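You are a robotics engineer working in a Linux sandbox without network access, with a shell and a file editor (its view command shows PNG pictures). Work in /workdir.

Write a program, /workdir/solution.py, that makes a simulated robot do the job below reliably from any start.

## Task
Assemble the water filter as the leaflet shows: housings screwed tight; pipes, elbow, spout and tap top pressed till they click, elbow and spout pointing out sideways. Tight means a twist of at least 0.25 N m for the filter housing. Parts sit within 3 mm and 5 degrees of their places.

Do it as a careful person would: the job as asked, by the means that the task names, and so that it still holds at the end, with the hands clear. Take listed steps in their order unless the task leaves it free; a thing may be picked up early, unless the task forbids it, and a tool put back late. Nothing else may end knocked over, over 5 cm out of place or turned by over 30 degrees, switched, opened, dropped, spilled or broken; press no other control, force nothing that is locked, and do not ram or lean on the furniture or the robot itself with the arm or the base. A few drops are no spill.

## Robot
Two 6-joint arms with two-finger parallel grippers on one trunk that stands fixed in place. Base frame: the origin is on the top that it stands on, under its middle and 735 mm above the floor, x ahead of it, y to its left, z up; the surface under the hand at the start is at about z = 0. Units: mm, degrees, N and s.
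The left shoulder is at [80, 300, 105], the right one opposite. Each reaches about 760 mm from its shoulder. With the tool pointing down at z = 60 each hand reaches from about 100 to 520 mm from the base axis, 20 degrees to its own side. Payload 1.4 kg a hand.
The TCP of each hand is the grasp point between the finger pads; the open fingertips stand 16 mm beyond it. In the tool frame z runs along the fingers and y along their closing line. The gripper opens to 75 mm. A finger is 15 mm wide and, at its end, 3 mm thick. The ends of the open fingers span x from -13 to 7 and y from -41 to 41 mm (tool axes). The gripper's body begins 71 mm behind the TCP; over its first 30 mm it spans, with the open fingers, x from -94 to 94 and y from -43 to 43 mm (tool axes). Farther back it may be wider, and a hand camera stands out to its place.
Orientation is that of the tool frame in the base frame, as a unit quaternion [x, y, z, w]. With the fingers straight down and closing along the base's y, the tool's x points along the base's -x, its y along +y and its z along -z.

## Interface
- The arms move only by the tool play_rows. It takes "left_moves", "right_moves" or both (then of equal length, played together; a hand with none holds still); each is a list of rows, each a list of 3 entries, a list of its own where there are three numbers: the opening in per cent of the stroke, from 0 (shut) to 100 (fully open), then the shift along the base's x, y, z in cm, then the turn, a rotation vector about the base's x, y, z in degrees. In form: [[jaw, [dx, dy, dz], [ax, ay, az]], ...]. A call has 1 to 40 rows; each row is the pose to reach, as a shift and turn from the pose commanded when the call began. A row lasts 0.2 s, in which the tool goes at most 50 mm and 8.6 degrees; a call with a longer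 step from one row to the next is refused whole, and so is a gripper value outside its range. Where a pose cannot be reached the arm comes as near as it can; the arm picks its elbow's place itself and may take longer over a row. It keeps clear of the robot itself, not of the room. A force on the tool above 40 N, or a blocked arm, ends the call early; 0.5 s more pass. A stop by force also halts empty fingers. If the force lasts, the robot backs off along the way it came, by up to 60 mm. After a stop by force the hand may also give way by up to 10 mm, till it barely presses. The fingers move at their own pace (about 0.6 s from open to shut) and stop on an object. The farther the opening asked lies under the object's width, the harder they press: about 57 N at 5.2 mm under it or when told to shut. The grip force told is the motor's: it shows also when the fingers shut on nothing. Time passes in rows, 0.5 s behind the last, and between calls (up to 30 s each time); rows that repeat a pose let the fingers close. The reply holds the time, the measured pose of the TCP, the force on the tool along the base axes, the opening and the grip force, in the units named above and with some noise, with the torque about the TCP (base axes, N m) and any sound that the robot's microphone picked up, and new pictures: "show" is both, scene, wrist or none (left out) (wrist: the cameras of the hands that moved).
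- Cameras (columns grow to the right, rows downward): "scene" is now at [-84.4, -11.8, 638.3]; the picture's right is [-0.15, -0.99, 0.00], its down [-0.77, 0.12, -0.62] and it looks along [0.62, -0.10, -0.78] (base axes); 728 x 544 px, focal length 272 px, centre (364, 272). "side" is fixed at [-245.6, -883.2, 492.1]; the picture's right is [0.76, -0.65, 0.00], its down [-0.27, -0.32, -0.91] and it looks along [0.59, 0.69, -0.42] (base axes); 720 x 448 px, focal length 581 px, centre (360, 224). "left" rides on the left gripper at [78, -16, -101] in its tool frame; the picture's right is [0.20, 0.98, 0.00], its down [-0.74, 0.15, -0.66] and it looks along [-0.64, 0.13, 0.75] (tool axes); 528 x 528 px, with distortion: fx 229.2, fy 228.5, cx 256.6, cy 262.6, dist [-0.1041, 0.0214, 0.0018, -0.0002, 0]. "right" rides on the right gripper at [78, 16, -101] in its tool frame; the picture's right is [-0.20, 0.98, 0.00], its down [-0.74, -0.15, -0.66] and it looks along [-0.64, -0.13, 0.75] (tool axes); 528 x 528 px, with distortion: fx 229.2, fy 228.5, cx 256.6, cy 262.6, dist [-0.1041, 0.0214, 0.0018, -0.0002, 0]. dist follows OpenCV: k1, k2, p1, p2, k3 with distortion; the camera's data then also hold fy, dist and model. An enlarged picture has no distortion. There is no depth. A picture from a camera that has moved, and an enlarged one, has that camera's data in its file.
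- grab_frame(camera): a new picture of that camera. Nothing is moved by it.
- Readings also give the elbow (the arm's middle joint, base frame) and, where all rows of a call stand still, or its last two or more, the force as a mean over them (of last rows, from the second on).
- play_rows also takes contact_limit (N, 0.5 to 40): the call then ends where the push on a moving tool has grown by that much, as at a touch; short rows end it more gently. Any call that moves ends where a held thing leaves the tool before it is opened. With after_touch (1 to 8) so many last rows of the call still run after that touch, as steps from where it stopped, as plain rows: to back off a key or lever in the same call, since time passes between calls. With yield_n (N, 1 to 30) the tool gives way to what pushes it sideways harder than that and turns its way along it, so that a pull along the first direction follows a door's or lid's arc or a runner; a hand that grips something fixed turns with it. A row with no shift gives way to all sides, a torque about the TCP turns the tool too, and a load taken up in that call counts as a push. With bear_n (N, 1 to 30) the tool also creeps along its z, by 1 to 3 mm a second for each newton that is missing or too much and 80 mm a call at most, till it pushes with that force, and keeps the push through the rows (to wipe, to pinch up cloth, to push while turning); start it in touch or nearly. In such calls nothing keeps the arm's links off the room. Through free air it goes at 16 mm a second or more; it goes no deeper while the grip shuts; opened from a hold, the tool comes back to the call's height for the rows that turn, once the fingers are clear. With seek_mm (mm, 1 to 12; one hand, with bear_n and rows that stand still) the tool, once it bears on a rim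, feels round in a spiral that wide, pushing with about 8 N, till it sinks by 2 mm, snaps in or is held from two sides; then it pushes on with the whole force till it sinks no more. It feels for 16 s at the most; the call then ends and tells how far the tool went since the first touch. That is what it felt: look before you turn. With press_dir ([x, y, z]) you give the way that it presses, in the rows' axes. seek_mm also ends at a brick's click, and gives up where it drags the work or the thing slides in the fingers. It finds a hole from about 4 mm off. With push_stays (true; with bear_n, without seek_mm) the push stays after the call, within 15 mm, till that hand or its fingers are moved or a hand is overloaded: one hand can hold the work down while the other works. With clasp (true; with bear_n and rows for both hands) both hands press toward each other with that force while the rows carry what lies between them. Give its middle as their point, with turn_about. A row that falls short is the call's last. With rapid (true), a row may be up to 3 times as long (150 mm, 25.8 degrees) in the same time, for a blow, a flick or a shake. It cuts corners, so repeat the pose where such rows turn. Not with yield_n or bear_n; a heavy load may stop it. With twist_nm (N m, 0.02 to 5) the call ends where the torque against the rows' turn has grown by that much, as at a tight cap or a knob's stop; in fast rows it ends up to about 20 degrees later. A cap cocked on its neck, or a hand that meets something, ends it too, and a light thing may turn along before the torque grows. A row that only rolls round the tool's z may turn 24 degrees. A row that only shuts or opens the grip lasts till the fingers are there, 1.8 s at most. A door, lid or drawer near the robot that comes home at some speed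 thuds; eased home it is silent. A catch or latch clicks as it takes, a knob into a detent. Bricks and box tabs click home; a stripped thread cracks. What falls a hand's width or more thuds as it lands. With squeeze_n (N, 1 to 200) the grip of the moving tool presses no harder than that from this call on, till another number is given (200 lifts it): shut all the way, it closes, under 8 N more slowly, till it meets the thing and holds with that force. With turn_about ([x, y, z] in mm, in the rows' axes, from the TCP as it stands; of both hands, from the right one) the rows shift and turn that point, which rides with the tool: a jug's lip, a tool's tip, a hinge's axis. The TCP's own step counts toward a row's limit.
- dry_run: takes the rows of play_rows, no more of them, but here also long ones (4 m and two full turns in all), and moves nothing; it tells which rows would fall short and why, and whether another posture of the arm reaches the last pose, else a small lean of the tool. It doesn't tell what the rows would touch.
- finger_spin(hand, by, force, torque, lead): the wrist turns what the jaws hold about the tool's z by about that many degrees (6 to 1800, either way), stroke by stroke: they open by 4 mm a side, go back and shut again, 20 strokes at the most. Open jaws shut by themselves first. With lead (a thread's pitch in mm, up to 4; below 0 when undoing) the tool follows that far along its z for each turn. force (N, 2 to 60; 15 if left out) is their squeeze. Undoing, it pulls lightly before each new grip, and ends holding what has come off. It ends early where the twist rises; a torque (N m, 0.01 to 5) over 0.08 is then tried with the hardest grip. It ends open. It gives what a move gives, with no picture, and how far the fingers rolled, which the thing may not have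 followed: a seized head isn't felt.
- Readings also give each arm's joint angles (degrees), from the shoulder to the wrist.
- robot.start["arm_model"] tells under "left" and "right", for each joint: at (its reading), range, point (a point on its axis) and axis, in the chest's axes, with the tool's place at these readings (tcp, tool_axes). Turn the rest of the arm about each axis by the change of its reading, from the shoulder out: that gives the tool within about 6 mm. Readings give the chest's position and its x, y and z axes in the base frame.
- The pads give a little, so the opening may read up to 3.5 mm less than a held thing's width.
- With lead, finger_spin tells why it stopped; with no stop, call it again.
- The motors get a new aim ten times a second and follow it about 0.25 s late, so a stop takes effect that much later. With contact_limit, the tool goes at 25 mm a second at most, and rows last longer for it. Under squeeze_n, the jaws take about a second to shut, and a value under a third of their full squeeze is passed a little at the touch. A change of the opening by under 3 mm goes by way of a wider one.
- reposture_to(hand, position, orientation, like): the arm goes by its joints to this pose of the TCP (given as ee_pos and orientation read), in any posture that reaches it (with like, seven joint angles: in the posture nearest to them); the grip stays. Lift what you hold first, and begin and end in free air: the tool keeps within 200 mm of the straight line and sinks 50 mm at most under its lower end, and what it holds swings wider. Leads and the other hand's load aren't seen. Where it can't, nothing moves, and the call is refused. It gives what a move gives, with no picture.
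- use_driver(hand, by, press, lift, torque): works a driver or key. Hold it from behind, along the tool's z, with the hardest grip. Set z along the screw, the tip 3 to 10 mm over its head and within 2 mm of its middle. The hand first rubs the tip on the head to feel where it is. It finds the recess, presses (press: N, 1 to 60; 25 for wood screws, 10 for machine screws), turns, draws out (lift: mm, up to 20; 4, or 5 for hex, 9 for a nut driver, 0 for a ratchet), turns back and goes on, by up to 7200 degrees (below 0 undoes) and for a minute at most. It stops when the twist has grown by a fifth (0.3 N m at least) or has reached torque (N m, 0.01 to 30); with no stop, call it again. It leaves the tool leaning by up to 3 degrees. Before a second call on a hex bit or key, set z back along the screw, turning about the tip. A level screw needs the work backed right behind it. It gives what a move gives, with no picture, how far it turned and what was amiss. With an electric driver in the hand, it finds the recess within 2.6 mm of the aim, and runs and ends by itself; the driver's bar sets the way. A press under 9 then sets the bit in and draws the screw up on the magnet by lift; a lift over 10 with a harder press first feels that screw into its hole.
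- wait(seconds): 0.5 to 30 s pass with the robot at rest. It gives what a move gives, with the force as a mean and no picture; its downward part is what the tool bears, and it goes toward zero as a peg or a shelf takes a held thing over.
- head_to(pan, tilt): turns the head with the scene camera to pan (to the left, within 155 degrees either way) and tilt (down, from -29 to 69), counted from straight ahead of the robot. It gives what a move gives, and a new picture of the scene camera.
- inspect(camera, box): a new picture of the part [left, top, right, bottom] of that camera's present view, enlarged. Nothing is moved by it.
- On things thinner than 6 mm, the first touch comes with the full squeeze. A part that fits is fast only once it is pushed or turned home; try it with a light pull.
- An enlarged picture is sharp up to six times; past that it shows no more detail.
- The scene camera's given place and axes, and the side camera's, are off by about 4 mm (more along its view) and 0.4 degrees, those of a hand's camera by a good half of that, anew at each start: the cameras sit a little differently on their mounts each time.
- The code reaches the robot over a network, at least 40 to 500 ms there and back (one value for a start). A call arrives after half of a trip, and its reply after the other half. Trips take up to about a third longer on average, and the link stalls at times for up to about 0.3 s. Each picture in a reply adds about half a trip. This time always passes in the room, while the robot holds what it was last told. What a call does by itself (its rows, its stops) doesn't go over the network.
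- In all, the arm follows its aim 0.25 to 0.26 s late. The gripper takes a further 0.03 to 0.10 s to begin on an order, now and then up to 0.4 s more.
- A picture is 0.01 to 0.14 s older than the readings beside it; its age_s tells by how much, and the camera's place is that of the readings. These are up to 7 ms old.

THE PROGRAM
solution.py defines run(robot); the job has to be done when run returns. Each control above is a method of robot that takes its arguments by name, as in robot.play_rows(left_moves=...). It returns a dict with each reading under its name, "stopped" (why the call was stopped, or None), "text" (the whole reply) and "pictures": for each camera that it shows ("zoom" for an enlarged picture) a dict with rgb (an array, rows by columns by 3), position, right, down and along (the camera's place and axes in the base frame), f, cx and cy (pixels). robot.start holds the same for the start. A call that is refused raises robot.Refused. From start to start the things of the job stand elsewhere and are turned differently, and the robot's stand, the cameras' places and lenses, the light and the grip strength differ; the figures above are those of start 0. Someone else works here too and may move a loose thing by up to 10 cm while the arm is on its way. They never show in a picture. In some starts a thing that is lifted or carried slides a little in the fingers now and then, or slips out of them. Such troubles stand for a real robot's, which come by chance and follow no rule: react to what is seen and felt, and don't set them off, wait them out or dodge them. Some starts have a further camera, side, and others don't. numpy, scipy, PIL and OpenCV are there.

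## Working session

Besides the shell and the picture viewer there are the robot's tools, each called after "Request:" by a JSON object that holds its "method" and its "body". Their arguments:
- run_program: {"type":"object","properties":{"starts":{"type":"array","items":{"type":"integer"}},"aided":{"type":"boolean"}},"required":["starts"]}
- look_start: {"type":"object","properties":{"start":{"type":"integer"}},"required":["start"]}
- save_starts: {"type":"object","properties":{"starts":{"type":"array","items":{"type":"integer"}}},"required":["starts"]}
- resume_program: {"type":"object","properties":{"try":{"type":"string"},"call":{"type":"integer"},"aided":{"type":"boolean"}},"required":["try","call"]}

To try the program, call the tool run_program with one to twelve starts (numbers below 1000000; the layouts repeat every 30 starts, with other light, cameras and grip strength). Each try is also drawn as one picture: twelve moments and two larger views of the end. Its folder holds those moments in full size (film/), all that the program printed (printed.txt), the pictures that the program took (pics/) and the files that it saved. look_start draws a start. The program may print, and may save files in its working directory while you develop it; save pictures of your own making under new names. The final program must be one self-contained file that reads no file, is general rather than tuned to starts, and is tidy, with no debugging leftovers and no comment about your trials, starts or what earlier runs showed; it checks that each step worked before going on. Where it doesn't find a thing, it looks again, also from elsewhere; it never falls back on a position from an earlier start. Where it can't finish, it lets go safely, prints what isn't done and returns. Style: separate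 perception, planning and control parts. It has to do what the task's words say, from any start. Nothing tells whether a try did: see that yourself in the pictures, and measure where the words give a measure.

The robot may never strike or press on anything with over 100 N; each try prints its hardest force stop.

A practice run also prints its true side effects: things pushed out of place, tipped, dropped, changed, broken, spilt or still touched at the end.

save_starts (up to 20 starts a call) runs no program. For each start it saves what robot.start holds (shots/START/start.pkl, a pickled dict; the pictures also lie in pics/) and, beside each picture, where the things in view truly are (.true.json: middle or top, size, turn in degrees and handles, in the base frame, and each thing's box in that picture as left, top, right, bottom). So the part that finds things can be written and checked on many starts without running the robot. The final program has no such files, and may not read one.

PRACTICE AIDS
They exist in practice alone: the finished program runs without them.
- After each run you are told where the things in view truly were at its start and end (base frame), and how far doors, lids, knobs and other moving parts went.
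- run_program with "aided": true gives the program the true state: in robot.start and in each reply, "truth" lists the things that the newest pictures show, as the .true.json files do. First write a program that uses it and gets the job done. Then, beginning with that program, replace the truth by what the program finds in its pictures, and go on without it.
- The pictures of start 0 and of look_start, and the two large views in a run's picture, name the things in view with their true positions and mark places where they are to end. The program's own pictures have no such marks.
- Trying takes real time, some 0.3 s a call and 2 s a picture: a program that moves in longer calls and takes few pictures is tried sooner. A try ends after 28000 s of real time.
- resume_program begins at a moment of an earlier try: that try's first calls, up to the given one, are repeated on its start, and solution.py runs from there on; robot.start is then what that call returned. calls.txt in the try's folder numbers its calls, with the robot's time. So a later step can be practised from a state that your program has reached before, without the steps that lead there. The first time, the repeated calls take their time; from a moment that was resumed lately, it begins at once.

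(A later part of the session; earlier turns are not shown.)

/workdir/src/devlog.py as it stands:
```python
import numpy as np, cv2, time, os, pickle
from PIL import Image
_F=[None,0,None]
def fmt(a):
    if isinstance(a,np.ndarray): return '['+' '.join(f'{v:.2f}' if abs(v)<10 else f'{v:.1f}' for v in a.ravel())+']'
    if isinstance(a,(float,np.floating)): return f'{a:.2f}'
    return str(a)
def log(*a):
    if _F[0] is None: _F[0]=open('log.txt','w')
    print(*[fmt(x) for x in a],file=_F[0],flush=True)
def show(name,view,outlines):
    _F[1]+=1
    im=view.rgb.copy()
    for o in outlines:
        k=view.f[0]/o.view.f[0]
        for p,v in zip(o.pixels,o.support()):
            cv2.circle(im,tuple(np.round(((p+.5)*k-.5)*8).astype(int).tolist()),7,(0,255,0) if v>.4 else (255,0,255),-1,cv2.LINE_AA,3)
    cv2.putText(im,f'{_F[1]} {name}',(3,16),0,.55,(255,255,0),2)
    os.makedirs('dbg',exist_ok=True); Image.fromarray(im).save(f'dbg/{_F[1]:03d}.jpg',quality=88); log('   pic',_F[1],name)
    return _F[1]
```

```bash
cd /workdir && cat src/s10_geometry.py src/s50_calibration.py
```

```text
import copy
import functools
import itertools
import math
import time  #DEV

import cv2
import numpy as np
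from scipy.spatial import ConvexHull
from scipy.spatial.transform import Rotation

# ======================================================================================
# GEOMETRY: poses are 4 x 4 matrices in millimetres; most helpers take stacks of them.
# ======================================================================================

DEG = math.pi / 180.0
EX, EY, EZ = np.eye(3)


def unit(v):
    v = np.asarray(v, float)
    return v / np.maximum(np.linalg.norm(v, axis=-1, keepdims=True), 1e-12)


def norm(v):
    return np.linalg.norm(v, axis=-1)


def pose(rotation=None, position=None):
    rotation = np.eye(3) if rotation is None else np.asarray(rotation, float)
    position = np.zeros(3) if position is None else np.asarray(position, float)
    out = np.zeros(np.broadcast_shapes(rotation.shape[:-2], position.shape[:-1]) + (4, 4))
    out[..., :3, :3], out[..., :3, 3], out[..., 3, 3] = rotation, position, 1.0
    return out


def shift(x=0.0, y=0.0, z=0.0):
    return pose(position=np.stack(np.broadcast_arrays(x, y, z), -1))


def turn(axis, angle):
    """Rotation about the coordinate axis 0, 1 or 2."""
    angle = np.asarray(angle, float)
    out = np.zeros(angle.shape + (4, 4))
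    i, j = (axis + 1) % 3, (axis + 2) % 3
    out[..., axis, axis] = out[..., 3, 3] = 1.0
    out[..., i, i] = out[..., j, j] = np.cos(angle)
    out[..., j, i], out[..., i, j] = np.sin(angle), -np.sin(angle)
    return out


def inverse(T):
    Rt = np.swapaxes(T[..., :3, :3], -1, -2)
    return pose(Rt, -(Rt @ T[..., :3, 3:])[..., 0])


def apply(T, points):
    """Points (n, 3) moved by one pose or by a stack of poses."""
    points = np.asarray(points, float)
    if points.ndim == 1:
        return T[..., :3, :3] @ points + T[..., :3, 3]
    return points @ np.swapaxes(T[..., :3, :3], -1, -2) + T[..., None, :3, 3]


def exp_rotation(vector):
    return cv2.Rodrigues(np.asarray(vector, float))[0]


def log_rotation(R):
    return Rotation.from_matrix(R).as_rotvec()


def nudged(T, step):
    """The pose shifted by step[:3] and turned about its own origin by step[3:], in outer axes."""
    return pose(exp_rotation(step[3:]) @ T[:3, :3], T[:3, 3] + step[:3])


def difference(A, B):
    """The step with nudged(B, step) == A."""
    return np.r_[A[:3, 3] - B[:3, 3], log_rotation(A[:3, :3] @ B[:3, :3].T)]


def between(A, B, share):
    return nudged(A, difference(B, A) * share)


def lifted(T, vector):
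    return pose(T[..., :3, :3], T[..., :3, 3] + vector)


def angle_between(a, b):
    return np.arccos(np.clip(np.sum(unit(a) * unit(b), -1), -1.0, 1.0))


def wrap(angle):
    return (angle + math.pi) % (2 * math.pi) - math.pi


def frame_along(z, x_hint=EX):
    """A rotation whose third column is z and whose first lies toward x_hint."""
    z = unit(z)
    x = x_hint - z * (z @ x_hint)
    if norm(x) < 1e-6:
        x = np.cross(z, EY if abs(z[1]) < 0.9 else EX)
    x = unit(x)
    return np.stack([x, np.cross(z, x), z], 1)


# ======================================================================================
# KINEMATICS: joints are (yaw, shoulder, elbow, pitch, swing, roll) in radians.
# ======================================================================================

HANDS = ("left", "right")
ARM_FOOT = {"left": np.array([60.0, 300.0, 0.0]), "right": np.array([60.0, -300.0, 0.0])}
LINKS = [(20.0, 0.0, 105.0), (0.0, 0.0, 264.0), (-60.0, 0.0, 245.0), (0.0, 0.0, 74.0), (0.0, 0.0, 0.0)]
WRIST_TO_TCP = np.array([44.0, 0.0, 166.3])
LINK_MASSES = [(1, (0, 0, 132), 1.3), (2, (-50, 0, 130), 1.0), (3, (0, 0, 50), 0.45), (4, (0, 0, 10), 0.4), (5, (0, 0, 80), 0.7)]
JOINT_AXES = (2, 1, 1, 1, 0, 2)
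JOINT_LOW = np.array([-145.0, -88.0, 2.0, -88.0, -88.0, -118.0]) * DEG
JOINT_HIGH = np.array([145.0, 118.0, 175.0, 88.0, 88.0, 118.0]) * DEG


def other(hand):
    return "left" if hand == "right" else "right"


def link_frames(hand, q):
    """The frames behind each of the six joints, and the tool frame."""
    q = np.asarray(q, float)
    frames = [pose(position=ARM_FOOT[hand]) @ turn(2, q[..., 0])]
    for k in range(1, 6):
        frames.append(frames[-1] @ (pose(position=LINKS[k - 1]) @ turn(JOINT_AXES[k], q[..., k])))
    return frames + [frames[-1] @ pose(position=WRIST_TO_TCP)]


def forward(hand, q):
    return link_frames(hand, q)[-1]


def solve_joints(hand, T, offsets=0.0):
    """Joints for tool poses, and how far they stay from their limits (below 0: out of reach).
    offsets: by how much the joints truly stand beyond their readings."""
    R = T[..., :3, :3]
    wrist = T[..., :3, 3] - R @ WRIST_TO_TCP - ARM_FOOT[hand]
    yaw = np.arctan2(wrist[..., 1], wrist[..., 0])
    M = turn(2, -yaw)[..., :3, :3] @ R
    pitch = np.arctan2(M[..., 0, 2], M[..., 2, 2])
    swing = np.arcsin(np.clip(-M[..., 1, 2], -1.0, 1.0))
    roll = np.arctan2(M[..., 1, 0], M[..., 1, 1])
    radius = np.hypot(wrist[..., 0], wrist[..., 1])
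    out = radius - LINKS[0][0] - LINKS[3][2] * np.sin(pitch)
    up = wrist[..., 2] - LINKS[0][2] - LINKS[3][2] * np.cos(pitch)
    upper, fore = LINKS[1][2], math.hypot(LINKS[2][0], LINKS[2][2])
    cosine = (out ** 2 + up ** 2 - upper ** 2 - fore ** 2) / (2 * upper * fore)
    bend = np.arccos(np.clip(cosine, -1.0, 1.0))
    shoulder = np.arctan2(out, up) - np.arctan2(fore * np.sin(bend), upper + fore * np.cos(bend))
    elbow = bend + math.atan2(-LINKS[2][0], LINKS[2][2])
    q = np.stack([yaw, shoulder, elbow, wrap(pitch - shoulder - elbow), swing, roll], -1) - offsets
    bend = np.where(cosine < 1.0, np.minimum(bend, bend + q[..., 2] - elbow), 0.0)
    margin = np.minimum(q - JOINT_LOW, JOINT_HIGH - q).min(-1)
    margin = np.minimum(margin, np.minimum(bend - 14 * DEG, (radius - 60.0) / 200.0))
    return q, np.minimum(margin, (76 * DEG - np.abs(swing)))


def joint_effects(hand, q, point):
    """How a point that rides with the tool moves (mm) and turns for each joint's motion: 6 x 6."""
    frames = link_frames(hand, q)
    axes = np.array([frame[:3, axis] for frame, axis in zip(frames, JOINT_AXES)])
    return np.c_[np.cross(axes, point - np.array([frame[:3, 3] for frame in frames[:6]])), axes].T


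def gravity_torques(hand, q):
    """The torque (N m) that the arm's own weight puts on each joint."""
    frames, torques = link_frames(hand, q), np.zeros(6)
    for link, centre, mass in LINK_MASSES:
        lift = joint_effects(hand, q, apply(frames[link], centre))[2]
        torques[:link + 1] -= 9.81e-3 * mass * lift[:link + 1]
    return torques


def pose_from_reading(reading, hand):
    return pose(Rotation.from_quat(reading[hand + "_orientation"]).as_matrix(), reading[hand + "_ee_pos"])
from s40_finding import *  #DEV

# ======================================================================================
# PERCEPTION, CALIBRATION: where the hands truly are, learnt from what their cameras see.
# ======================================================================================

# For each arm, means and standard deviations in degrees and millimetres, six of each:
# zero offsets, flex per N m, play, gear errors, local errors, the arm's footing, the camera's mount.
ARM_ERRORS = np.array([
    [(0, 0.55, 0.3, 0, 0, 0), (1.1,) * 6],
    [(0, 0.02, 0.14, 0.15, 0.14, 0), (0.001, 0.08, 0.1, 0.2, 0.2, 0.001)],
    [(-0.25, -0.04, 0, 0, 0, -0.14), (0.07,) * 6],
    [(0, 0, 0, 0, -0.3, 0), (0.3,) * 6],
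    [(0,) * 6, (0.1, 0.1, 0.12, 0.15, 0.15, 0.15)],
    [(0, 0, 0, 0, -0.6, 0), (7, 7, 2.5, 0.6, 0.8, 0.3)],
    [(0,) * 6, (2, 2, 2, 0.25, 0.25, 0.25)]], float)
IN_RADIANS = np.array([1.0, 1.0, 1.0, DEG, DEG, DEG])
MIDDLE_POSTURE = np.array([0.0, 0.0, 1.6, 1.0, 0.0, 0.0])
USUAL_TORQUES = np.array([0.0, 4.7, 5.6, 0.0, 0.0, 0.0])
CAMERA_AT = {hand: np.array([78.2, side, -100.3]) for hand, side in CAMERA_SIDE.items()}


def small_moves(steps, about):
    """Poses from rows of shifts (mm) and turns (degrees) about a point."""
    moves = pose(Rotation.from_rotvec(steps[..., 3:] * DEG).as_matrix(), steps[..., :3] + about)
    return moves @ pose(position=-about)


def spread(shift_mm, turn_deg):
    """The covariance of a pose step."""
    return np.linalg.inv(information(shift_mm, turn_deg))


class Calibration:
    """A Kalman filter over the errors of both arms and the pose of the base.
    A posture is (joint readings, by how many degrees the motors' aims lead them)."""

    def __init__(self):
        count = ARM_ERRORS[:, 0].size
        self.slots = {hand: np.arange(count) + k * count for k, hand in enumerate(HANDS)}
        self.base_slots = np.arange(6) + 2 * count
        self.state = np.r_[np.tile(ARM_ERRORS[:, 0].ravel(), 2), np.zeros(6)]
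        self.covariance = np.diag(np.r_[np.tile(ARM_ERRORS[:, 1].ravel(), 2), np.zeros(6)] ** 2)
        self.seen_from = {hand: np.zeros(6) for hand in HANDS}

    def errors(self, hand):
        return self.state[self.slots[hand]].reshape(-1, 6)

    def local_share(self, hand, q):
        """How much of the error last seen still holds in another posture."""
        return math.exp(-norm(q - self.seen_from[hand]) / 0.6)

    def joint_errors(self, hand, posture, errors):
        q, lead = posture
        causes = np.array([np.ones(6), gravity_torques(hand, q) - USUAL_TORQUES, np.clip(lead, -1.0, 1.0),
                           np.sin(q - MIDDLE_POSTURE), np.full(6, self.local_share(hand, q))])
        return DEG * np.sum(errors[..., :5, :] * causes, -2)

    def footing(self, hand):
        return small_moves(self.errors(hand)[5], ARM_FOOT[hand])

    def mount(self, hand):
        """The frame that the camera is truly fixed in, relative to the tool."""
        return small_moves(self.errors(hand)[6], CAMERA_AT[hand])

    def tool(self, hand, posture):
        return self.footing(hand) @ forward(hand, posture[0] + self.joint_errors(hand, posture, self.errors(hand)))

    def joints_for(self, hand, T, lead=np.zeros(6)):
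        """The readings at which the tool truly has a pose."""
        q = true = solve_joints(hand, inverse(self.footing(hand)) @ T)[0]
        for _ in range(3):
            q = true - self.joint_errors(hand, (q, lead), self.errors(hand))
        return q

    def kinematics(self, hand):
        return Kinematics(hand, self.footing(hand), DEG * self.errors(hand)[0])

    def place_view(self, view, hand, posture):
        view.T = self.tool(hand, posture) @ self.mount(hand) @ inverse(forward(hand, posture[0])) @ view.told

    def sensitivity(self, hand, posture, point):
        """How a thing at a point seems to shift and turn for each of the filter's unknowns."""
        count, h = len(self.slots[hand]), 1e-3
        errors = self.errors(hand) + h * np.r_[np.zeros((1, count)), np.eye(count)].reshape(count + 1, -1, 6)
        frames = (small_moves(errors[:, 5], ARM_FOOT[hand]) @ forward(hand, posture[0] + self.joint_errors(hand, posture, errors))
                  @ small_moves(errors[:, 6], CAMERA_AT[hand]))
        moves = frames[0] @ inverse(frames[1:])
        slopes = np.zeros((6, len(self.state)))
        slopes[:, self.slots[hand]] = np.c_[apply(moves, point) - point, log_rotation(moves[:, :3, :3])].T / h
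        return slopes

    def move_on(self, hand, q):
        """Lets the local errors fade on the way to a new posture."""
        share, slots = self.local_share(hand, q), self.slots[hand][24:30]
        self.state[slots] *= share
        self.covariance[slots] *= share
        self.covariance[:, slots] *= share
        self.covariance[slots, slots] += (1 - share ** 2) * ARM_ERRORS[4, 1] ** 2
        self.seen_from[hand] = q

    def loosen_base(self, shift_mm, turn_deg):
        self.covariance[np.ix_(self.base_slots, self.base_slots)] += spread(shift_mm, turn_deg)

    def expect(self, hand, posture, point, own_spread=None):
        """Before a fit: the sensitivity, and how firmly the thing is expected where it is thought to be.
        Without a spread of its own, the thing is the base."""
        slopes = self.sensitivity(hand, posture, point)
        if own_spread is None:
            slopes[:, self.base_slots], own_spread = np.eye(6), 0.0
        return slopes, np.linalg.inv(slopes @ self.covariance @ slopes.T + own_spread + spread(0.15, 0.04))

    def learn(self, slopes, firmness, surprise, gained):
        """After a fit: takes in by how much it moved the thing. Returns the step of the base."""
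        gain = self.covariance @ slopes.T @ firmness
        self.state += gain @ surprise
        self.covariance -= gain @ (np.linalg.inv(firmness) - np.linalg.inv(firmness + gained)) @ gain.T
        step = self.state[self.base_slots].copy()
        self.state[self.base_slots] = 0.0
        return step


class Kinematics:
    """One arm with its lasting errors, good for many poses at once."""

    def __init__(self, hand, footing, offsets):
        self.hand, self.footing, self.offsets = hand, footing, offsets

    def solve(self, T):
        return solve_joints(self.hand, inverse(self.footing) @ T, self.offsets)

    def frames(self, q):
        return [self.footing @ frame for frame in link_frames(self.hand, q + self.offsets)]

    def tool(self, q):
        return self.footing @ forward(self.hand, q + self.offsets)
```

```bash
cd /workdir && cat src/s70_arm.py src/s80_eyes.py
```

```text
from s65_paths import *  #DEV
from devlog import log, show  #DEV

# ======================================================================================
# CONTROL, ONE ARM: rows for the robot, with the joints' friction and sag allowed for.
# ======================================================================================

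JOINT_STIFFNESS = np.array([80.0, 80.0, 80.0, 10.0, 10.0, 10.0])
FRICTION_BAND = np.array([0.35, 0.62, 0.75, 0.5, 0.5, 0.42]) * DEG


class Trouble(Exception):
    """A step did not go as planned."""


def row_load(a, b):
    """The share of a row's longest step that lies between two tool poses."""
    step = difference(a, b)
    return max(norm(step[:3]) / 47.0, norm(step[3:]) / (8.1 * DEG))


class Arm:
    """q is what the joints read, aim what their motors were last told; both follow the robot's replies."""

    def __init__(self, robot, hand, calibration):
        self.robot, self.hand, self.calibration = robot, hand, calibration
        self.opening, self.heard = FULL_OPENING, ""
        self.note(robot.start)
        self.aim, self.signs = self.q, np.ones(6)
        # For each joint, the aim leads the reading by sag + sign * band; both are learnt on the way.
        self.play_model = np.c_[np.zeros(6), FRICTION_BAND]
        self.play_spread = np.tile(np.diag([0.3 * DEG, 0.15 * DEG]) ** 2, (6, 1, 1))
        self.learnt_at = self.q

    def note(self, reply):
        self.q = solve_joints(self.hand, pose_from_reading(reply, self.hand))[0]
        self.width = reply[self.hand + "_width"]
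        self.reply = reply

    @property
    def posture(self):
        return self.q, (self.aim - self.q) / DEG

    @property
    def tool(self):
        return self.calibration.tool(self.hand, self.posture)

    @property
    def camera_frame(self):
        return self.tool @ self.calibration.mount(self.hand)

    def kinematics(self):
        return self.calibration.kinematics(self.hand)

    def lead(self, signs):
        return self.play_model[:, 0] + signs * self.play_model[:, 1]

    def joints_for(self, tool, signs=0.0):
        return self.calibration.joints_for(self.hand, tool, self.lead(signs) / DEG)

    def synchronise(self, q=None):
        """Makes the commanded pose known again by commanding it outright."""
        q = self.q if q is None else q
        T = forward(self.hand, q)
        self.note(self.robot.reposture_to(hand=self.hand, position=T[:3, 3].tolist(),
                                          orientation=Rotation.from_matrix(T[:3, :3]).as_quat().tolist()))
        self.aim = q

    def play(self, aims, opening=None, **options):
        """Plays joint aims as rows, with further rows put in where a step is too long."""
        self.opening = self.opening if opening is None else float(np.clip(opening, 0.0, FULL_OPENING))
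        rows = [self.aim]
        for aim in aims:
            count = math.ceil(row_load(forward(self.hand, rows[-1]), forward(self.hand, aim)) * 1.02) or 1
            rows += list(np.linspace(rows[-1], aim, count + 1)[1:])
        for first in range(1, len(rows), 40):
            origin, batch = forward(self.hand, self.aim), rows[first:first + 40]
            steps = [difference(T, origin) for T in forward(self.hand, np.array(batch))]
            moves = [[100.0 * self.opening / FULL_OPENING, (s[:3] / 10).tolist(), (s[3:] / DEG).tolist()] for s in steps]
            reply = self.robot.play_rows(**{self.hand + "_moves": moves}, **options)
            self.note(reply)
            self.aim = batch[-1]
            extra = [l for l in reply["text"].split("\n") if not l.startswith(("left", "right", "chest", "head", "time"))]  #DEV
            if extra: log("   text", extra)  #DEV
            if reply["stopped"]:
                self.synchronise()
                raise Trouble(f"the {self.hand} arm was stopped: {reply['stopped']}")

    def travel(self, waypoints, opening=None):
        """Straight moves of the joints through free air, eased at every corner."""
        corners = [self.aim] + [q for q, before in zip(waypoints, [self.q] + list(waypoints)) if np.abs(q - before).max() > 1e-4]
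        if len(corners) < 2:
            return
        last = corners[-1] - (corners[-2] if len(corners) > 2 else self.q)
        self.signs = np.where(np.abs(last) > 0.3 * DEG, np.sign(last), self.signs)
        corners[-1] = corners[-1] + self.lead(self.signs * ramp(np.abs(last), 0.1 * DEG, 0.5 * DEG))
        aims = []
        for a, b in zip(corners, corners[1:]):
            poses = forward(self.hand, np.linspace(a, b, 13))
            loads = np.cumsum([0.0] + [max(row_load(*pair), np.abs(b - a).max() / (144 * DEG), 1e-6) for pair in zip(poses, poses[1:])])
            count = math.ceil(loads[-1] + 1.3)
            speeds = np.minimum(1.0, np.minimum(0.5 + 0.5 * np.arange(count), 0.25 + 0.45 * np.arange(count)[::-1]))
            shares = np.interp(np.cumsum(speeds) / speeds.sum() * loads[-1], loads, np.linspace(0.0, 1.0, 13))
            aims += list(a + shares[:, None] * (b - a))
        self.play(aims, opening)

    def slide(self, goal, speed=60.0, opening=None):
        """Moves the tool on a straight line to a true pose."""
        start = self.tool
        count = max(2, math.ceil(row_load(start, goal) * 235.0 / speed))
        line = np.array([self.joints_for(between(start, goal, share)) for share in np.arange(count + 1) / count])
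        travel = line[-1] - line[0]
        moving = np.abs(travel) > 0.25 * DEG
        self.signs = np.where(moving, np.sign(travel), self.signs)
        line = line[1:] + self.joints_for(goal, self.signs) - line[-1]
        self.play(line + np.where(moving, self.lead(self.signs), self.aim - self.q), opening)

    def glide(self, goal, run_up, opening=None):
        """Comes exactly to a true pose from the one that lies off it by the vector run_up. Every joint ends by
        moving one way, against its friction, whose lead is known. Returns what is left of the error."""
        travel = self.joints_for(goal) - self.joints_for(lifted(goal, run_up))
        signs = np.where(np.abs(travel) > 0.15 * DEG, np.sign(travel), self.signs)
        end = self.joints_for(goal, signs)
        spare = signs * np.maximum(0.45 * DEG - signs * travel, 0.0)
        start = end - travel - spare
        behind = signs * (start - self.q) > -0.1 * DEG
        aims = [start + self.lead(np.where(behind, signs, -signs))] * (1 if behind.all() else 3)
        left = np.linspace(1.0, 0.0, 6 + int(norm(run_up) / 9))[1:, None]
        line = np.array([self.joints_for(lifted(goal, run_up * share ** 1.6), signs) for share in left[:, 0]])
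        self.play(aims + list(line - spare * left ** 2.5 + self.lead(signs)), opening)
        self.signs = signs
        miss = difference(self.tool, goal)
        log("   glide", miss[:3], miss[3:] / DEG, "dq", (self.q - end) * signs / DEG)  #DEV
        if np.abs(self.q - end).max() < 1.0 * DEG:
            self.learn_play()
        return miss

    def learn_play(self):
        self.play_spread[:, 0, 0] += (0.04 * DEG) ** 2 + (0.4 * DEG * min(norm(self.q - self.learnt_at), 1.0)) ** 2
        causes = np.c_[np.ones(6), self.signs]
        pull = np.einsum("jab,jb->ja", self.play_spread, causes)
        gain = pull / (np.sum(pull * causes, 1) + (0.06 * DEG) ** 2)[:, None]
        self.play_model += gain * (self.aim - self.q - self.lead(self.signs))[:, None]
        self.play_spread -= gain[:, :, None] * pull[:, None]
        self.learnt_at = self.q

    def load(self, point=None):
        """The force (N) and torque (N m) that the motors' springs put on the work, friction included."""
        point = self.tool[:3, 3] if point is None else point
        effects = joint_effects(self.hand, self.q, point) * np.array([1e-3] * 3 + [1.0] * 3)[:, None]
        return np.linalg.solve(effects.T, JOINT_STIFFNESS * (self.aim - self.q - self.lead(0.0)))

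    def strain(self, force, point, torque=np.zeros(3)):
        """The lead of the aims that makes the motors push with a force at a point."""
        effects = joint_effects(self.hand, self.q, point)
        return (effects[:3].T @ force * 1e-3 + effects[3:].T @ torque) / JOINT_STIFFNESS

    def relax(self):
        """Takes the push off the work."""
        calm = self.q + self.lead(0.0)
        self.play([(self.aim + calm) / 2, calm])

    def grip(self, opening, **options):
        self.play([self.aim] * 2, opening, **options)
from s70_arm import *  #DEV

# ======================================================================================
# PERCEPTION AT WORK: takes the pictures and keeps the world and the calibration up to date.
# ======================================================================================


def nudged_onto_edges(view, shape, T, screens, span):
    """A pose shifted across the line of sight, by up to span millimetres, to where its outline fits best."""
    middle = apply(T, shape.middle)
    while view.pixel_size(middle) < span / 22:
        view = view.halved()
    size = view.pixel_size(middle)
    steps = np.arange(-int(span / size) - 1, int(span / size) + 2)
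    shifts = np.array(list(itertools.product(steps, steps)))
    scores = Outline(view, shape, T, screens).search(shifts, view.edge_maps(2)) - 0.05 * (norm(shifts) * size / span) ** 2
    turning = view.T[:3, :3] @ np.cross(EZ, np.r_[shifts[scores.argmax()] / view.f, 0.0])
    return small_moves(np.r_[0, 0, 0, turning / DEG], view.eye) @ T


class Eyes:
    def __init__(self, robot, arms, calibration):
        self.robot, self.arms, self.calibration = robot, arms, calibration
        self.world, self.white, self.head, self.correction = None, np.ones(3), None, np.eye(4)
        self.lenses = {hand: View(robot.start["pictures"][hand]) for hand in HANDS}
        self.lens_mounts = {hand: inverse(pose_from_reading(robot.start, hand)) @ self.lenses[hand].told for hand in HANDS}

    def arm_screens(self, hands=HANDS):
        return [arm_solid(hand, self.arms[hand].q) for hand in hands]

    def scene_view(self, picture):
        view = View(picture, self.white)
        view.T, view.screens = self.correction @ view.told, self.arm_screens()
        return view

    def scene_zoom(self, corners):
        pixels = self.head.project(corners)
        low, high = pixels.min(0).clip(0, self.head.size - 40), pixels.max(0).clip(40, self.head.size)
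        return self.scene_view(self.robot.inspect(camera="scene", box=[int(v) for v in (*low, *high)])["pictures"]["zoom"])

    def scene_tiles(self, board):
        """Enlarged views that cover the table."""
        tile = np.array(list(itertools.product((-150, 150), (-185, 185), (0, 50))))
        return [self.scene_zoom(tile + (board[0, 3] + x, board[1, 3] + y, 0)) for y in (470, 157, -157, -470) for x in (-125, 130)]

    def first_survey(self):
        """Turns the head to the board for good, and measures the board; returns views of the table."""
        board = rough_board(View(self.robot.head_to(pan=0.0, tilt=52.0)["pictures"]["scene"]))
        picture = self.robot.head_to(pan=math.degrees(math.atan2(board[1, 3], 640.0)), tilt=52.0)["pictures"]["scene"]
        self.white = white_balance(View(picture), board)
        self.head = self.scene_view(picture)
        tiles = self.scene_tiles(board)
        board, self.correction = measure_board(tiles, board)
        for view in tiles + [self.head]:
            view.T = self.correction @ view.told
        self.world = World(board)
        return tiles

    def survey(self, tiles=None):
        """Looks the whole table over: finds the base, drops the parts that have gone, adds those that are missing."""
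        world = self.world
        if tiles is None:
            self.head = self.scene_view(self.robot.grab_frame(camera="scene")["pictures"]["scene"])
            tiles = self.scene_tiles(world.board)
        if world.base is None or quality([Outline(v, BASE, world.base, world.screens(base=False)) for v in tiles], 3.0)[0] < 0.4:
            base = find_base(self.head, tiles, world)
            if base is None:
                raise Trouble("the base is not to be seen")
            world.set_base(base)
            self.calibration.loosen_base(2.0, 0.4)
        for part in world.loose():
            views = best_views(tiles, part.middle, part.kind.shape.reach, 1)
            screens = world.screens([part])
            if views and Outline(views[0], part.kind.shape, part.T, screens).share > 0.5:
                T = nudged_onto_edges(views[0], part.kind.shape, part.T, screens, 4.0)
                if quality([Outline(views[0], part.kind.shape, T, screens)], 2.0)[0] < FAINT * part.kind.sure:
                    world.parts.remove(part)
        Finder(tiles, world).add_missing()
        for v in tiles: show("survey", v, [Outline(v, p.kind.shape, p.T, world.screens([p]), 6) for p in world.standing()])  #DEV
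        log("survey", [(p.kind.name[:4], p.middle.round().astype(int).tolist(), round(getattr(p, "share", 0), 2)) for p in world.loose()], "missing", [k.name for k in missing_parts(world)])  #DEV

    def wrist_view(self, arm, point=None, radius=0.0):
        """A picture from the hand: all of it, or enlarged round a point."""
        hand, lens = arm.hand, self.lenses[arm.hand]
        if point is None:
            reply = self.robot.grab_frame(camera=hand)
        else:
            lens.T = arm.camera_frame @ self.lens_mounts[hand]
            half = np.clip(radius / lens.pixel_size(point), 70.0, lens.size.min() / 2 - 1)
            centre = lens.project(point).clip(half, lens.size - half)
            reply = self.robot.inspect(camera=hand, box=[int(v) for v in (*(centre - half), *(centre + half))])
        if hand + "_ee_pos" in reply:
            arm.note(reply)
        view = View(reply["pictures"][hand if point is None else "zoom"], self.white)
        self.calibration.move_on(hand, arm.q)
        self.place(view, arm)
        return view

    def place(self, view, arm):
        self.calibration.place_view(view, arm.hand, arm.posture)
        tool = arm.tool
        view.screens = [finger.moved(tool) for finger in finger_screens(round(arm.width))] + self.arm_screens([other(arm.hand)])

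    def sight(self, arm, view, shape, T, screens, own_spread=None, start=None, least=0.35):
        """Fits a thing that is expected at T, and learns from it. Returns its pose, or None if it does not fit."""
        centred = pose(position=shape.middle)
        expected = T @ centred
        slopes, firmness = self.calibration.expect(arm.hand, arm.posture, expected[:3, 3], own_spread)
        doubt = math.sqrt(np.linalg.eigvalsh(np.linalg.inv(firmness)[:3, :3]).max())
        if start is None:
            start = nudged_onto_edges(view, shape, T, screens, np.clip(3.0 * doubt, 5.0, 45.0))
        outlines_at = lambda M: [Outline(view, shape, M @ inverse(centred), screens)]
        widths = (8.0, 5.0, 3.0, 2.0, 1.3, 1.0) if doubt > 4.0 else (4.0, 2.5, 1.5, 1.0)
        seen, gained = fit_pose(start @ centred, outlines_at, expected, firmness, widths)
        share, surprise = quality(outlines_at(seen))[0], difference(seen, expected)
        show(f"sight {share:.2f} chi {surprise @ firmness @ surprise:.0f}", view, outlines_at(seen))  #DEV
        log("   sight", share, "chi", surprise @ firmness @ surprise, surprise[:3], surprise[3:] / DEG)  #DEV
        if share < least or surprise @ firmness @ surprise > 60.0:
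            return None
        before = view.T
        base_step = self.calibration.learn(slopes, firmness, surprise, gained)
        self.world.set_base(nudged(self.world.base @ pose(position=BASE.middle), base_step) @ pose(position=-BASE.middle))
        self.place(view, arm)
        return view.T @ inverse(before) @ seen @ inverse(centred)

    def sight_base(self, arm, view, more_screens=()):
        screens = self.world.screens(base=False) + list(more_screens)
        return self.sight(arm, view, BASE, self.world.base, screens) is not None

    def sight_part(self, arm, part):
        """Looks at a loose part from close by. Returns whether it is there; its pose is then known to the hand."""
        kind, world = part.kind, self.world
        view = self.wrist_view(arm, part.middle, 1.15 * kind.shape.reach + 24.0)
        fits = Finder([coarsened(view, 0.42)], world).candidates(kind, 2, (part.middle, 22.0), [part])
        if not fits:
            show("not there", view, [Outline(view, kind.shape, part.T, world.screens([part]))])  #DEV
            return False
        T = min((fits[0][0] @ same for same in kind.equals(SPINS * 3)), key=lambda C: norm(difference(C, part.T)[3:]))
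        lowest = apply(T, kind.corners)[apply(T, kind.corners)[:, 2].argmin()]
        sunk = 0.7 if abs(lowest[2] - world.floor(lowest)) < 1.0 else 2.5
        T = self.sight(arm, view, kind.shape, T, world.screens([part]), spread((8.0, 8.0, sunk), 5.0), T, FAINT * kind.sure * 0.8)
        if T is not None:
            log("   part moved", T[:3, :3] @ kind.shape.middle + T[:3, 3] - part.middle, kind.apart(T, part.T)[1] / DEG)  #DEV
            part.T, part.doubtful = T, False
        return T is not None

    def sight_held(self, arm, view, part, grip, looseness):
        """Fits the part in the fingers. grip: its pose in the camera's frame as last known. Returns the new one."""
        shape, frame = part.kind.shape, arm.camera_frame
        pivot = inverse(grip) @ shift(z=8.0)
        expected, firmness = frame @ grip @ pivot, information(*looseness, frame[:3, :3])
        outlines_at = lambda M: [Outline(view, shape, M @ inverse(pivot))]
        starts = [frame @ grip, nudged_onto_edges(view, shape, frame @ grip, (), 3.0 * max(looseness[0]))]
        fits = [fit_pose(T @ pivot, outlines_at, expected, firmness, (6.0, 4.0, 2.5, 1.5, 1.0))[0] for T in starts]
        seen = max(fits, key=lambda M: quality(outlines_at(M))[0])
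        share = quality(outlines_at(seen))[0]
        show(f"held {share:.2f}", view, outlines_at(seen))  #DEV
        d = difference(inverse(frame) @ seen, inverse(frame) @ expected); log("   held", share, d[:3], d[3:] / DEG)  #DEV
        return (inverse(frame) @ seen @ inverse(pivot), share)
```

```bash
cd /workdir && cat src/s90_job.py src/s65_paths.py exp/t1.py src/devlog.py L
```

```text
from s80_eyes import *  #DEV

# ======================================================================================
# CONTROL, THE JOB: the skills, and the leaflet's steps one after the other.
# ======================================================================================

FRESH_GRIP = ((2.0, 1.5, 2.0), (2.5, 4.0, 2.5))
KNOWN_GRIP = ((0.6, 0.3, 0.6), (0.7, 1.5, 0.7))


class Job:
    def __init__(self, robot):
        self.robot, self.calibration, self.random = robot, Calibration(), np.random.default_rng(0)
        self.arms = {hand: Arm(robot, hand, self.calibration) for hand in HANDS}
        self.eyes = Eyes(robot, self.arms, self.calibration)
        self.world, self.held, self.grip, self.calibrated = None, None, None, set()

    # ---- moving about ----

    def pathfinder(self, arm, opening=None):
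        load = np.zeros((0, 3)) if self.held is None else apply(self.grip_in_tool(arm), self.held.kind.hull)
        opening = arm.width if opening is None else max(opening, arm.width)
        return Pathfinder(Surroundings(self.world, self.arms, arm.hand), opening, load, self.random)

    def go(self, arm, q, opening=None):
        """Moves an arm through free air, with the other one out of the way."""
        idle = self.arms[other(arm.hand)]
        if np.abs(idle.q - PARKED).max() > 4 * DEG and q is not PARKED:
            self.go(idle, PARKED)
        path = self.pathfinder(arm, opening).path(arm.q, q)
        if path is None:
            raise Trouble(f"there is no free way for the {arm.hand} arm")
        arm.travel(path, opening)

    def begin(self):
        for arm in self.arms.values():
            raised = arm.q.copy()
            raised[1] = -15 * DEG
            arm.travel([raised, PARKED])
            arm.synchronise(PARKED)
        tiles = self.eyes.first_survey()
        self.world = self.eyes.world
        self.eyes.survey(tiles)

    def calibrate(self, arm):
        """Looks at the base from the postures that teach the most about this arm."""
        calibration, world, hand = self.calibration, self.world, arm.hand
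        self.calibrated.add(hand)
        for distances in [(270, 360)] * 2 + [(220, 330)] * 4:
            aim = apply(world.base, np.array([self.random.uniform(-60, 60), 0.0, 20.0]))
            postures = self.pathfinder(arm).viewpoints(aim, distances, world.screens(base=False), 40.0)[0][:30]
            worth = [-np.linalg.slogdet(calibration.expect(hand, (q, np.zeros(6)), aim)[1])[1] - 1.5 * np.abs(q - arm.q).max()
                     for q in postures]
            if worth:
                self.go(arm, postures[np.argmax(worth)])
                self.eyes.sight_base(arm, self.eyes.wrist_view(arm))
        log("calibrated", hand, calibration.errors(hand)[0], calibration.errors(hand)[5], calibration.errors(hand)[6], np.sqrt(np.diag(calibration.covariance)[calibration.slots[hand][36:39]]))  #DEV

    # ---- taking and leaving ----

    def grip_in_tool(self, arm):
        return self.calibration.mount(arm.hand) @ self.grip

    def held_pose(self, arm):
        return arm.camera_frame @ self.grip

    def tool_for(self, arm, T):
        """The tool's pose that brings the held part to T."""
        return T @ inverse(self.grip_in_tool(arm))

    def take(self, part, leg, place):
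        """Looks at the part from close by, and picks it up. Returns the leg as it was finally taken."""
        for _ in range(4):
            arm = self.arms[leg.hand]
            if leg.hand not in self.calibrated:
                self.calibrate(arm)
            stand_off = leg.source @ leg.T @ shift(z=-leg.back)
            log("  leg", leg.hand, leg.cost, "final" if leg.final else "stop", "tilt", angle_between(stand_off[:3, 2], -EZ) / DEG, "to", angle_between((leg.target @ leg.T)[:3, 2], -EZ) / DEG, "w", leg.width, "t", arm.reply["time"])  #DEV
            self.go(arm, arm.joints_for(stand_off), float(opening_for(leg.width)))
            if not self.eyes.sight_part(arm, part):
                self.world.parts.remove(part)
                raise Trouble(f"the {part.kind.name} is not where it was")
            leg = Router(self.world, self.arms, part, place, favour=(arm.hand, arm.q)).best()
            if leg is None:
                raise Trouble(f"the {part.kind.name} cannot be brought to its place")
            if leg.hand == arm.hand and row_load(arm.tool, leg.source @ leg.T @ shift(z=-leg.back)) < 2.2:
                break
        arm, grasp = self.arms[leg.hand], leg.source @ leg.T
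        stand_off, opening = grasp @ shift(z=-leg.back), float(opening_for(leg.width))
        if row_load(arm.tool, stand_off) > 0.3 or abs(opening - arm.opening) > 2.0:
            self.go(arm, arm.joints_for(stand_off), opening)
        miss = arm.glide(grasp, -leg.back * grasp[:3, 2])
        if norm(miss[:3]) > 1.6:
            miss = arm.glide(grasp, -9.0 * grasp[:3, 2])
        if norm(miss[:3]) > 5.0:
            arm.slide(stand_off)
            raise Trouble(f"the fingers met something on the way to the {part.kind.name}")
        arm.grip(0.0)
        log("   gripped", arm.width, "expected", leg.width, "moved", difference(arm.tool, grasp)[:3])  #DEV
        if not -4.5 < arm.width - leg.width < 3.0:
            arm.grip(opening)
            arm.slide(stand_off)
            raise Trouble(f"the fingers did not close on the {part.kind.name}")
        grip = inverse(arm.tool) @ leg.source
        grip[1, 3] = inverse(leg.T)[1, 3]
        self.held, self.grip, part.held = part, inverse(self.calibration.mount(arm.hand)) @ grip, True
        arm.slide(lifted(arm.tool, leg.lift), 90.0)
        return leg

    def let_go(self, arm, leg):
        part = self.held
        arm.relax()
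        part.T = self.held_pose(arm)
        arm.grip(float(opening_for(leg.width)))
        self.held, part.held = None, False
        arm.slide(arm.tool @ shift(z=-leg.back), 90.0)

    def put_down(self, arm, leg):
        part = self.held
        self.go(arm, arm.joints_for(self.tool_for(arm, lifted(leg.target, leg.rise))))
        view = self.eyes.wrist_view(arm, apply(self.held_pose(arm), part.kind.shape.middle), part.kind.shape.reach + 15.0)
        self.grip = self.eyes.sight_held(arm, view, part, self.grip, FRESH_GRIP)[0]
        arm.glide(self.tool_for(arm, lifted(leg.target, -0.5 * EZ)), 0.7 * leg.rise)
        self.let_go(arm, leg)

    def seat(self, arm, leg):
        """Lowers the held part into its place on the base."""
        part, kind, world = self.held, self.held.kind, self.world
        place, looseness = inverse(world.base) @ leg.target, FRESH_GRIP
        at = lambda height: self.tool_for(arm, world.base @ place @ shift(z=height * place[2, 2]))
        mouth = np.zeros(3) if place[2, 2] > 0 else apply(kind.twins[-1], np.zeros(3))
        where = lambda: apply(inverse(world.base) @ self.held_pose(arm), mouth) - apply(place, mouth)
        self.go(arm, arm.joints_for(at(kind.hover)))
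        for attempt in range(4):
            for look in range(2):
                view = self.eyes.wrist_view(arm, apply(self.held_pose(arm), (mouth + kind.shape.middle) / 2), 85.0)
                self.grip, share = self.eyes.sight_held(arm, view, part, self.grip, looseness)
                self.eyes.sight_base(arm, view, [kind.shape.opaque.moved(self.held_pose(arm))])
                looseness = KNOWN_GRIP
                log("  at", where())  #DEV
                if look or attempt:
                    break
                if kind is HOUSING:
                    arm.glide(at(kind.hover - 3.0), 5.0 * EZ)
                    arm.slide(at(kind.entry + 14.0))
                arm.glide(at(kind.entry + 4.0), 7.0 * EZ)
            for peck in range(4):
                arm.glide(at(kind.entry + 2.5), 6.0 * EZ)
                log("  peck", where())  #DEV
                if norm(where()[:2]) < 0.5:
                    break
            arm.slide(at(kind.entry - 4.5), 12.0)
            log("  entered", where(), "of", kind.entry, arm.load()[:3])  #DEV
            if where()[2] < kind.entry - 2.5:
                arm.slide(at(-1.5), 20.0)
                log("  down", where(), arm.load()[:3])  #DEV
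                if where()[2] < kind.drop:
                    return
            arm.slide(at(kind.entry + 8.0))
        raise Trouble(f"the {kind.name} does not go in")

    def fit(self, kind, place):
        for _ in range(8):
            try:
                if not self.world.loose(kind):
                    raise Trouble(f"no {kind.name} is to be seen")
                routes = [(Router(self.world, self.arms, p, self.world.base @ place).best(), p) for p in self.world.loose(kind)]
                routes = [route for route in routes if route[0]]
                if not routes:
                    return False
                leg, part = min(routes, key=lambda route: route[0].cost)
                leg = self.take(part, leg, self.world.base @ place)
                arm = self.arms[leg.hand]
                if not leg.seated:
                    self.put_down(arm, leg)
                    continue
                self.seat(arm, leg)
                if leg.final and kind.finish == "click":
                    self.press(arm, leg)
                self.let_go(arm, leg)
                if leg.final:
                    part.place = inverse(self.world.base) @ leg.target
                    self.world.set_base(self.world.base)
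                    view = self.eyes.wrist_view(arm, part.middle, 85.0)  #DEV
                    self.eyes.sight_base(arm, view)  #DEV
                    T, _ = fit_pose(part.T, lambda T: [Outline(view, kind.shape, T, self.world.screens([part]))], part.T, information(3.0, 3.0), (8, 5, 3, 1.5, 1))  #DEV
                    show("fitted", view, [Outline(view, kind.shape, T, self.world.screens([part]))]); log("  fitted", apply(inverse(self.world.base), apply(T, kind.shape.middle)) - apply(part.place, kind.shape.middle), kind.apart(T, part.T)[1] / DEG)  #DEV
                    return True
            except Trouble as trouble:
                log(" TROUBLE", trouble)  #DEV
                if self.held is not None:
                    return None
                for arm in self.arms.values():
                    self.go(arm, PARKED)
                self.eyes.survey()
        return False

    def press(self, arm, leg):
        point, start = self.held_pose(arm)[:3, 3], arm.q
        for force in (8.0, 14.0, 20.0, 26.0, 32.0):
            arm.play(np.linspace(arm.aim, start + arm.lead(0.0) + arm.strain(-force * EZ, point), 4)[1:])
            log("  press", force, apply(inverse(self.world.base), self.held_pose(arm)[:3, 3]), arm.load(point)[:3], arm.reply[arm.hand + "_wrist_force"])  #DEV


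def run(robot):
    job = Job(robot)
    job.begin()
    for kind, place in STEPS:
        log("STEP", kind.name, "t", job.arms["left"].reply["time"], job.arms["right"].reply["time"], "cpu", time.process_time())  #DEV
        if job.fit(kind, place) is None:
            break
from s60_grasps import *  #DEV

# ======================================================================================
# PLANNING, PATHS: moves through free air, and postures from which the hand's camera sees well.
# ======================================================================================

CRUISING_HEIGHT = 150.0


class Pathfinder:
    """Paths for one arm. load: points (tool frame) of what it carries."""

    def __init__(self, around, opening, load, random):
        self.around, self.arm, self.random = around, around.arm, random
        self.points = np.r_[hand_points(around.hand, opening), load]
        self.radii = np.r_[HAND[:, 3] + HAND[:, 5], np.ones(len(load))]

    def room(self, q):
        """For postures: the room round the arm, the hand and its load, and the height of their lowest point."""
        tools = self.arm.tool(q)
        points = apply(tools, self.points)
        gaps = np.minimum(self.around.all.gaps(points, self.radii).min(-1), self.around.arm_gaps(q))
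        solved, margin = self.arm.solve(tools)
        steady = (margin > -1.5 * DEG) & (np.abs(solved - q).max(-1) < 1e-3)
        return np.where(steady, gaps, -NEVER), (points[..., 2] - self.radii).min(-1)

    def edge_cost(self, a, b, least):
        """Seconds for a straight move of the joints, more where it passes close to things or sweeps low."""
        if not np.abs(a - b).max():
            return 0.0
        rough = apply(self.arm.tool(np.linspace(a, b, 5)), self.points[::9])
        length = norm(np.diff(rough, axis=0)).sum(0).max()
        q = np.linspace(a, b, 3 + int(length / 14))
        gaps, lowest = self.room(q)
        if gaps.min() < least:
            return NEVER
        sweep = norm(np.diff(self.arm.tool(q)[:, :2, 3], axis=0))
        low = ramp(lowest[1:], CRUISING_HEIGHT, CRUISING_HEIGHT - 60.0) @ sweep
        return 0.4 + max(length / 230.0, np.abs(a - b).max() / 0.7) + low / 90.0 + length / 12.0 * np.mean(ramp(gaps, 22.0, 0.0) ** 2)

    def path(self, start, goal):
        """Joint waypoints after the start, or None. Both ends may first be raised by the shoulder."""
        least = min(2.0, self.room(np.array([start, goal]))[0].min() - 1.0)
        direct = self.edge_cost(start, goal, least)
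        if direct < 1.0 + max(np.abs(start - goal).max() / 0.6, norm(difference(*self.arm.tool(np.array([start, goal])))[:3]) / 180):
            return [goal]
        raises = np.array([(0, 0), (-6, 0), (-14, 0), (-24, 0), (-16, 10), (-34, 14)]) @ np.eye(6)[1:3] * DEG
        ups, downs = ([(self.edge_cost(end, end + r, least), end + r) for r in raises] for end in (start, goal))
        ups, downs = ([entry for entry in side if entry[0] < NEVER] for side in (ups, downs))
        best = (direct, [goal])
        for (up, a), (down, b) in sorted(itertools.product(ups, downs), key=lambda pair: pair[0][0] + pair[1][0]):
            if up + down + np.abs(a - b).max() / 0.7 < best[0]:
                best = min(best, (up + self.edge_cost(a, b, least) + down, [a, b, goal]), key=lambda entry: entry[0])
        for _ in range(60 if best[0] >= NEVER and ups and downs else 0):
            (up, a), (down, b) = (side[self.random.integers(len(side))] for side in (ups, downs))
            via = (a + b + PARKED * self.random.uniform(0, 1)) / 2 + self.random.normal(size=6) * 0.3
            via = via.clip(JOINT_LOW + 0.1, JOINT_HIGH - 0.1)
            cost = up + down + self.edge_cost(a, via, least)
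            if cost < best[0]:
                best = min(best, (cost + self.edge_cost(via, b, least), [a, via, b, goal]), key=lambda entry: entry[0])
        return best[1] if best[0] < NEVER else None

    def viewpoints(self, point, distances, screens, lowest=35.0):
        """Free postures from which the camera has a point in plain view, and the camera's places."""
        count, random, hand = 2500, self.random, self.around.hand
        height, heading = np.arcsin(random.uniform(math.sin(lowest * DEG), 1.0, count)), random.uniform(0, 2 * math.pi, count)
        away = np.c_[np.cos(height) * np.cos(heading), np.cos(height) * np.sin(heading), np.sin(height)]
        eyes = point + away * random.uniform(*distances, (count, 1))
        sight = frame_along(unit((-0.3, -0.004 * CAMERA_SIDE[hand], 1.0)))
        facing = turn(2, heading) @ turn(1, -math.pi / 2 - height) @ turn(2, random.uniform(0, 2 * math.pi, count))
        tools = pose(facing[:, :3, :3] @ sight.T, eyes) @ pose(position=-CAMERA_AT[hand])
        q, margin = self.arm.solve(tools)
        some = np.nonzero(margin > 7 * DEG)[0][:150]
        some = some[self.room(q[some])[0] > 20.0]
        some = [k for k in some if not any(screen.hide(point[None], eyes[k])[0] for screen in screens)]
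        return q[some], eyes[some]
STEPS_ALL=list(STEPS)
def run(robot):
    job = Job(robot); job.begin()
    for k in (0,3,6,9,12,15,17):
        kind,place=STEPS_ALL[k]
        log("STEP", kind.name, "t", job.arms["left"].reply["time"], job.arms["right"].reply["time"], "cpu", time.process_time())
        if job.fit(kind, place) is None: break
import numpy as np, cv2, time, os, pickle
from PIL import Image
_F=[None,0,None]
def fmt(a):
    if isinstance(a,np.ndarray): return '['+' '.join(f'{v:.2f}' if abs(v)<10 else f'{v:.1f}' for v in a.ravel())+']'
    if isinstance(a,(float,np.floating)): return f'{a:.2f}'
    return str(a)
def log(*a):
    if _F[0] is None: _F[0]=open('log.txt','w')
    print(*[fmt(x) for x in a],file=_F[0],flush=True)
def show(name,view,outlines):
    _F[1]+=1
    im=view.rgb.copy()
    for o in outlines:
        k=view.f[0]/o.view.f[0]
        for p,v in zip(o.pixels,o.support()):
            cv2.circle(im,tuple(np.round(((p+.5)*k-.5)*8).astype(int).tolist()),7,(0,255,0) if v>.4 else (255,0,255),-1,cv2.LINE_AA,3)
    cv2.putText(im,f'{_F[1]} {name}',(3,16),0,.55,(255,255,0),2)
    os.makedirs('dbg',exist_ok=True); Image.fromarray(im).save(f'dbg/{_F[1]:03d}.jpg',quality=88); log('   pic',_F[1],name)
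    return _F[1]
#!/bin/bash
# L run [grep -v pattern]
grep -v "pic [0-9]" /workdir/runs/$1/log.txt | cut -c1-${W:-200}
```

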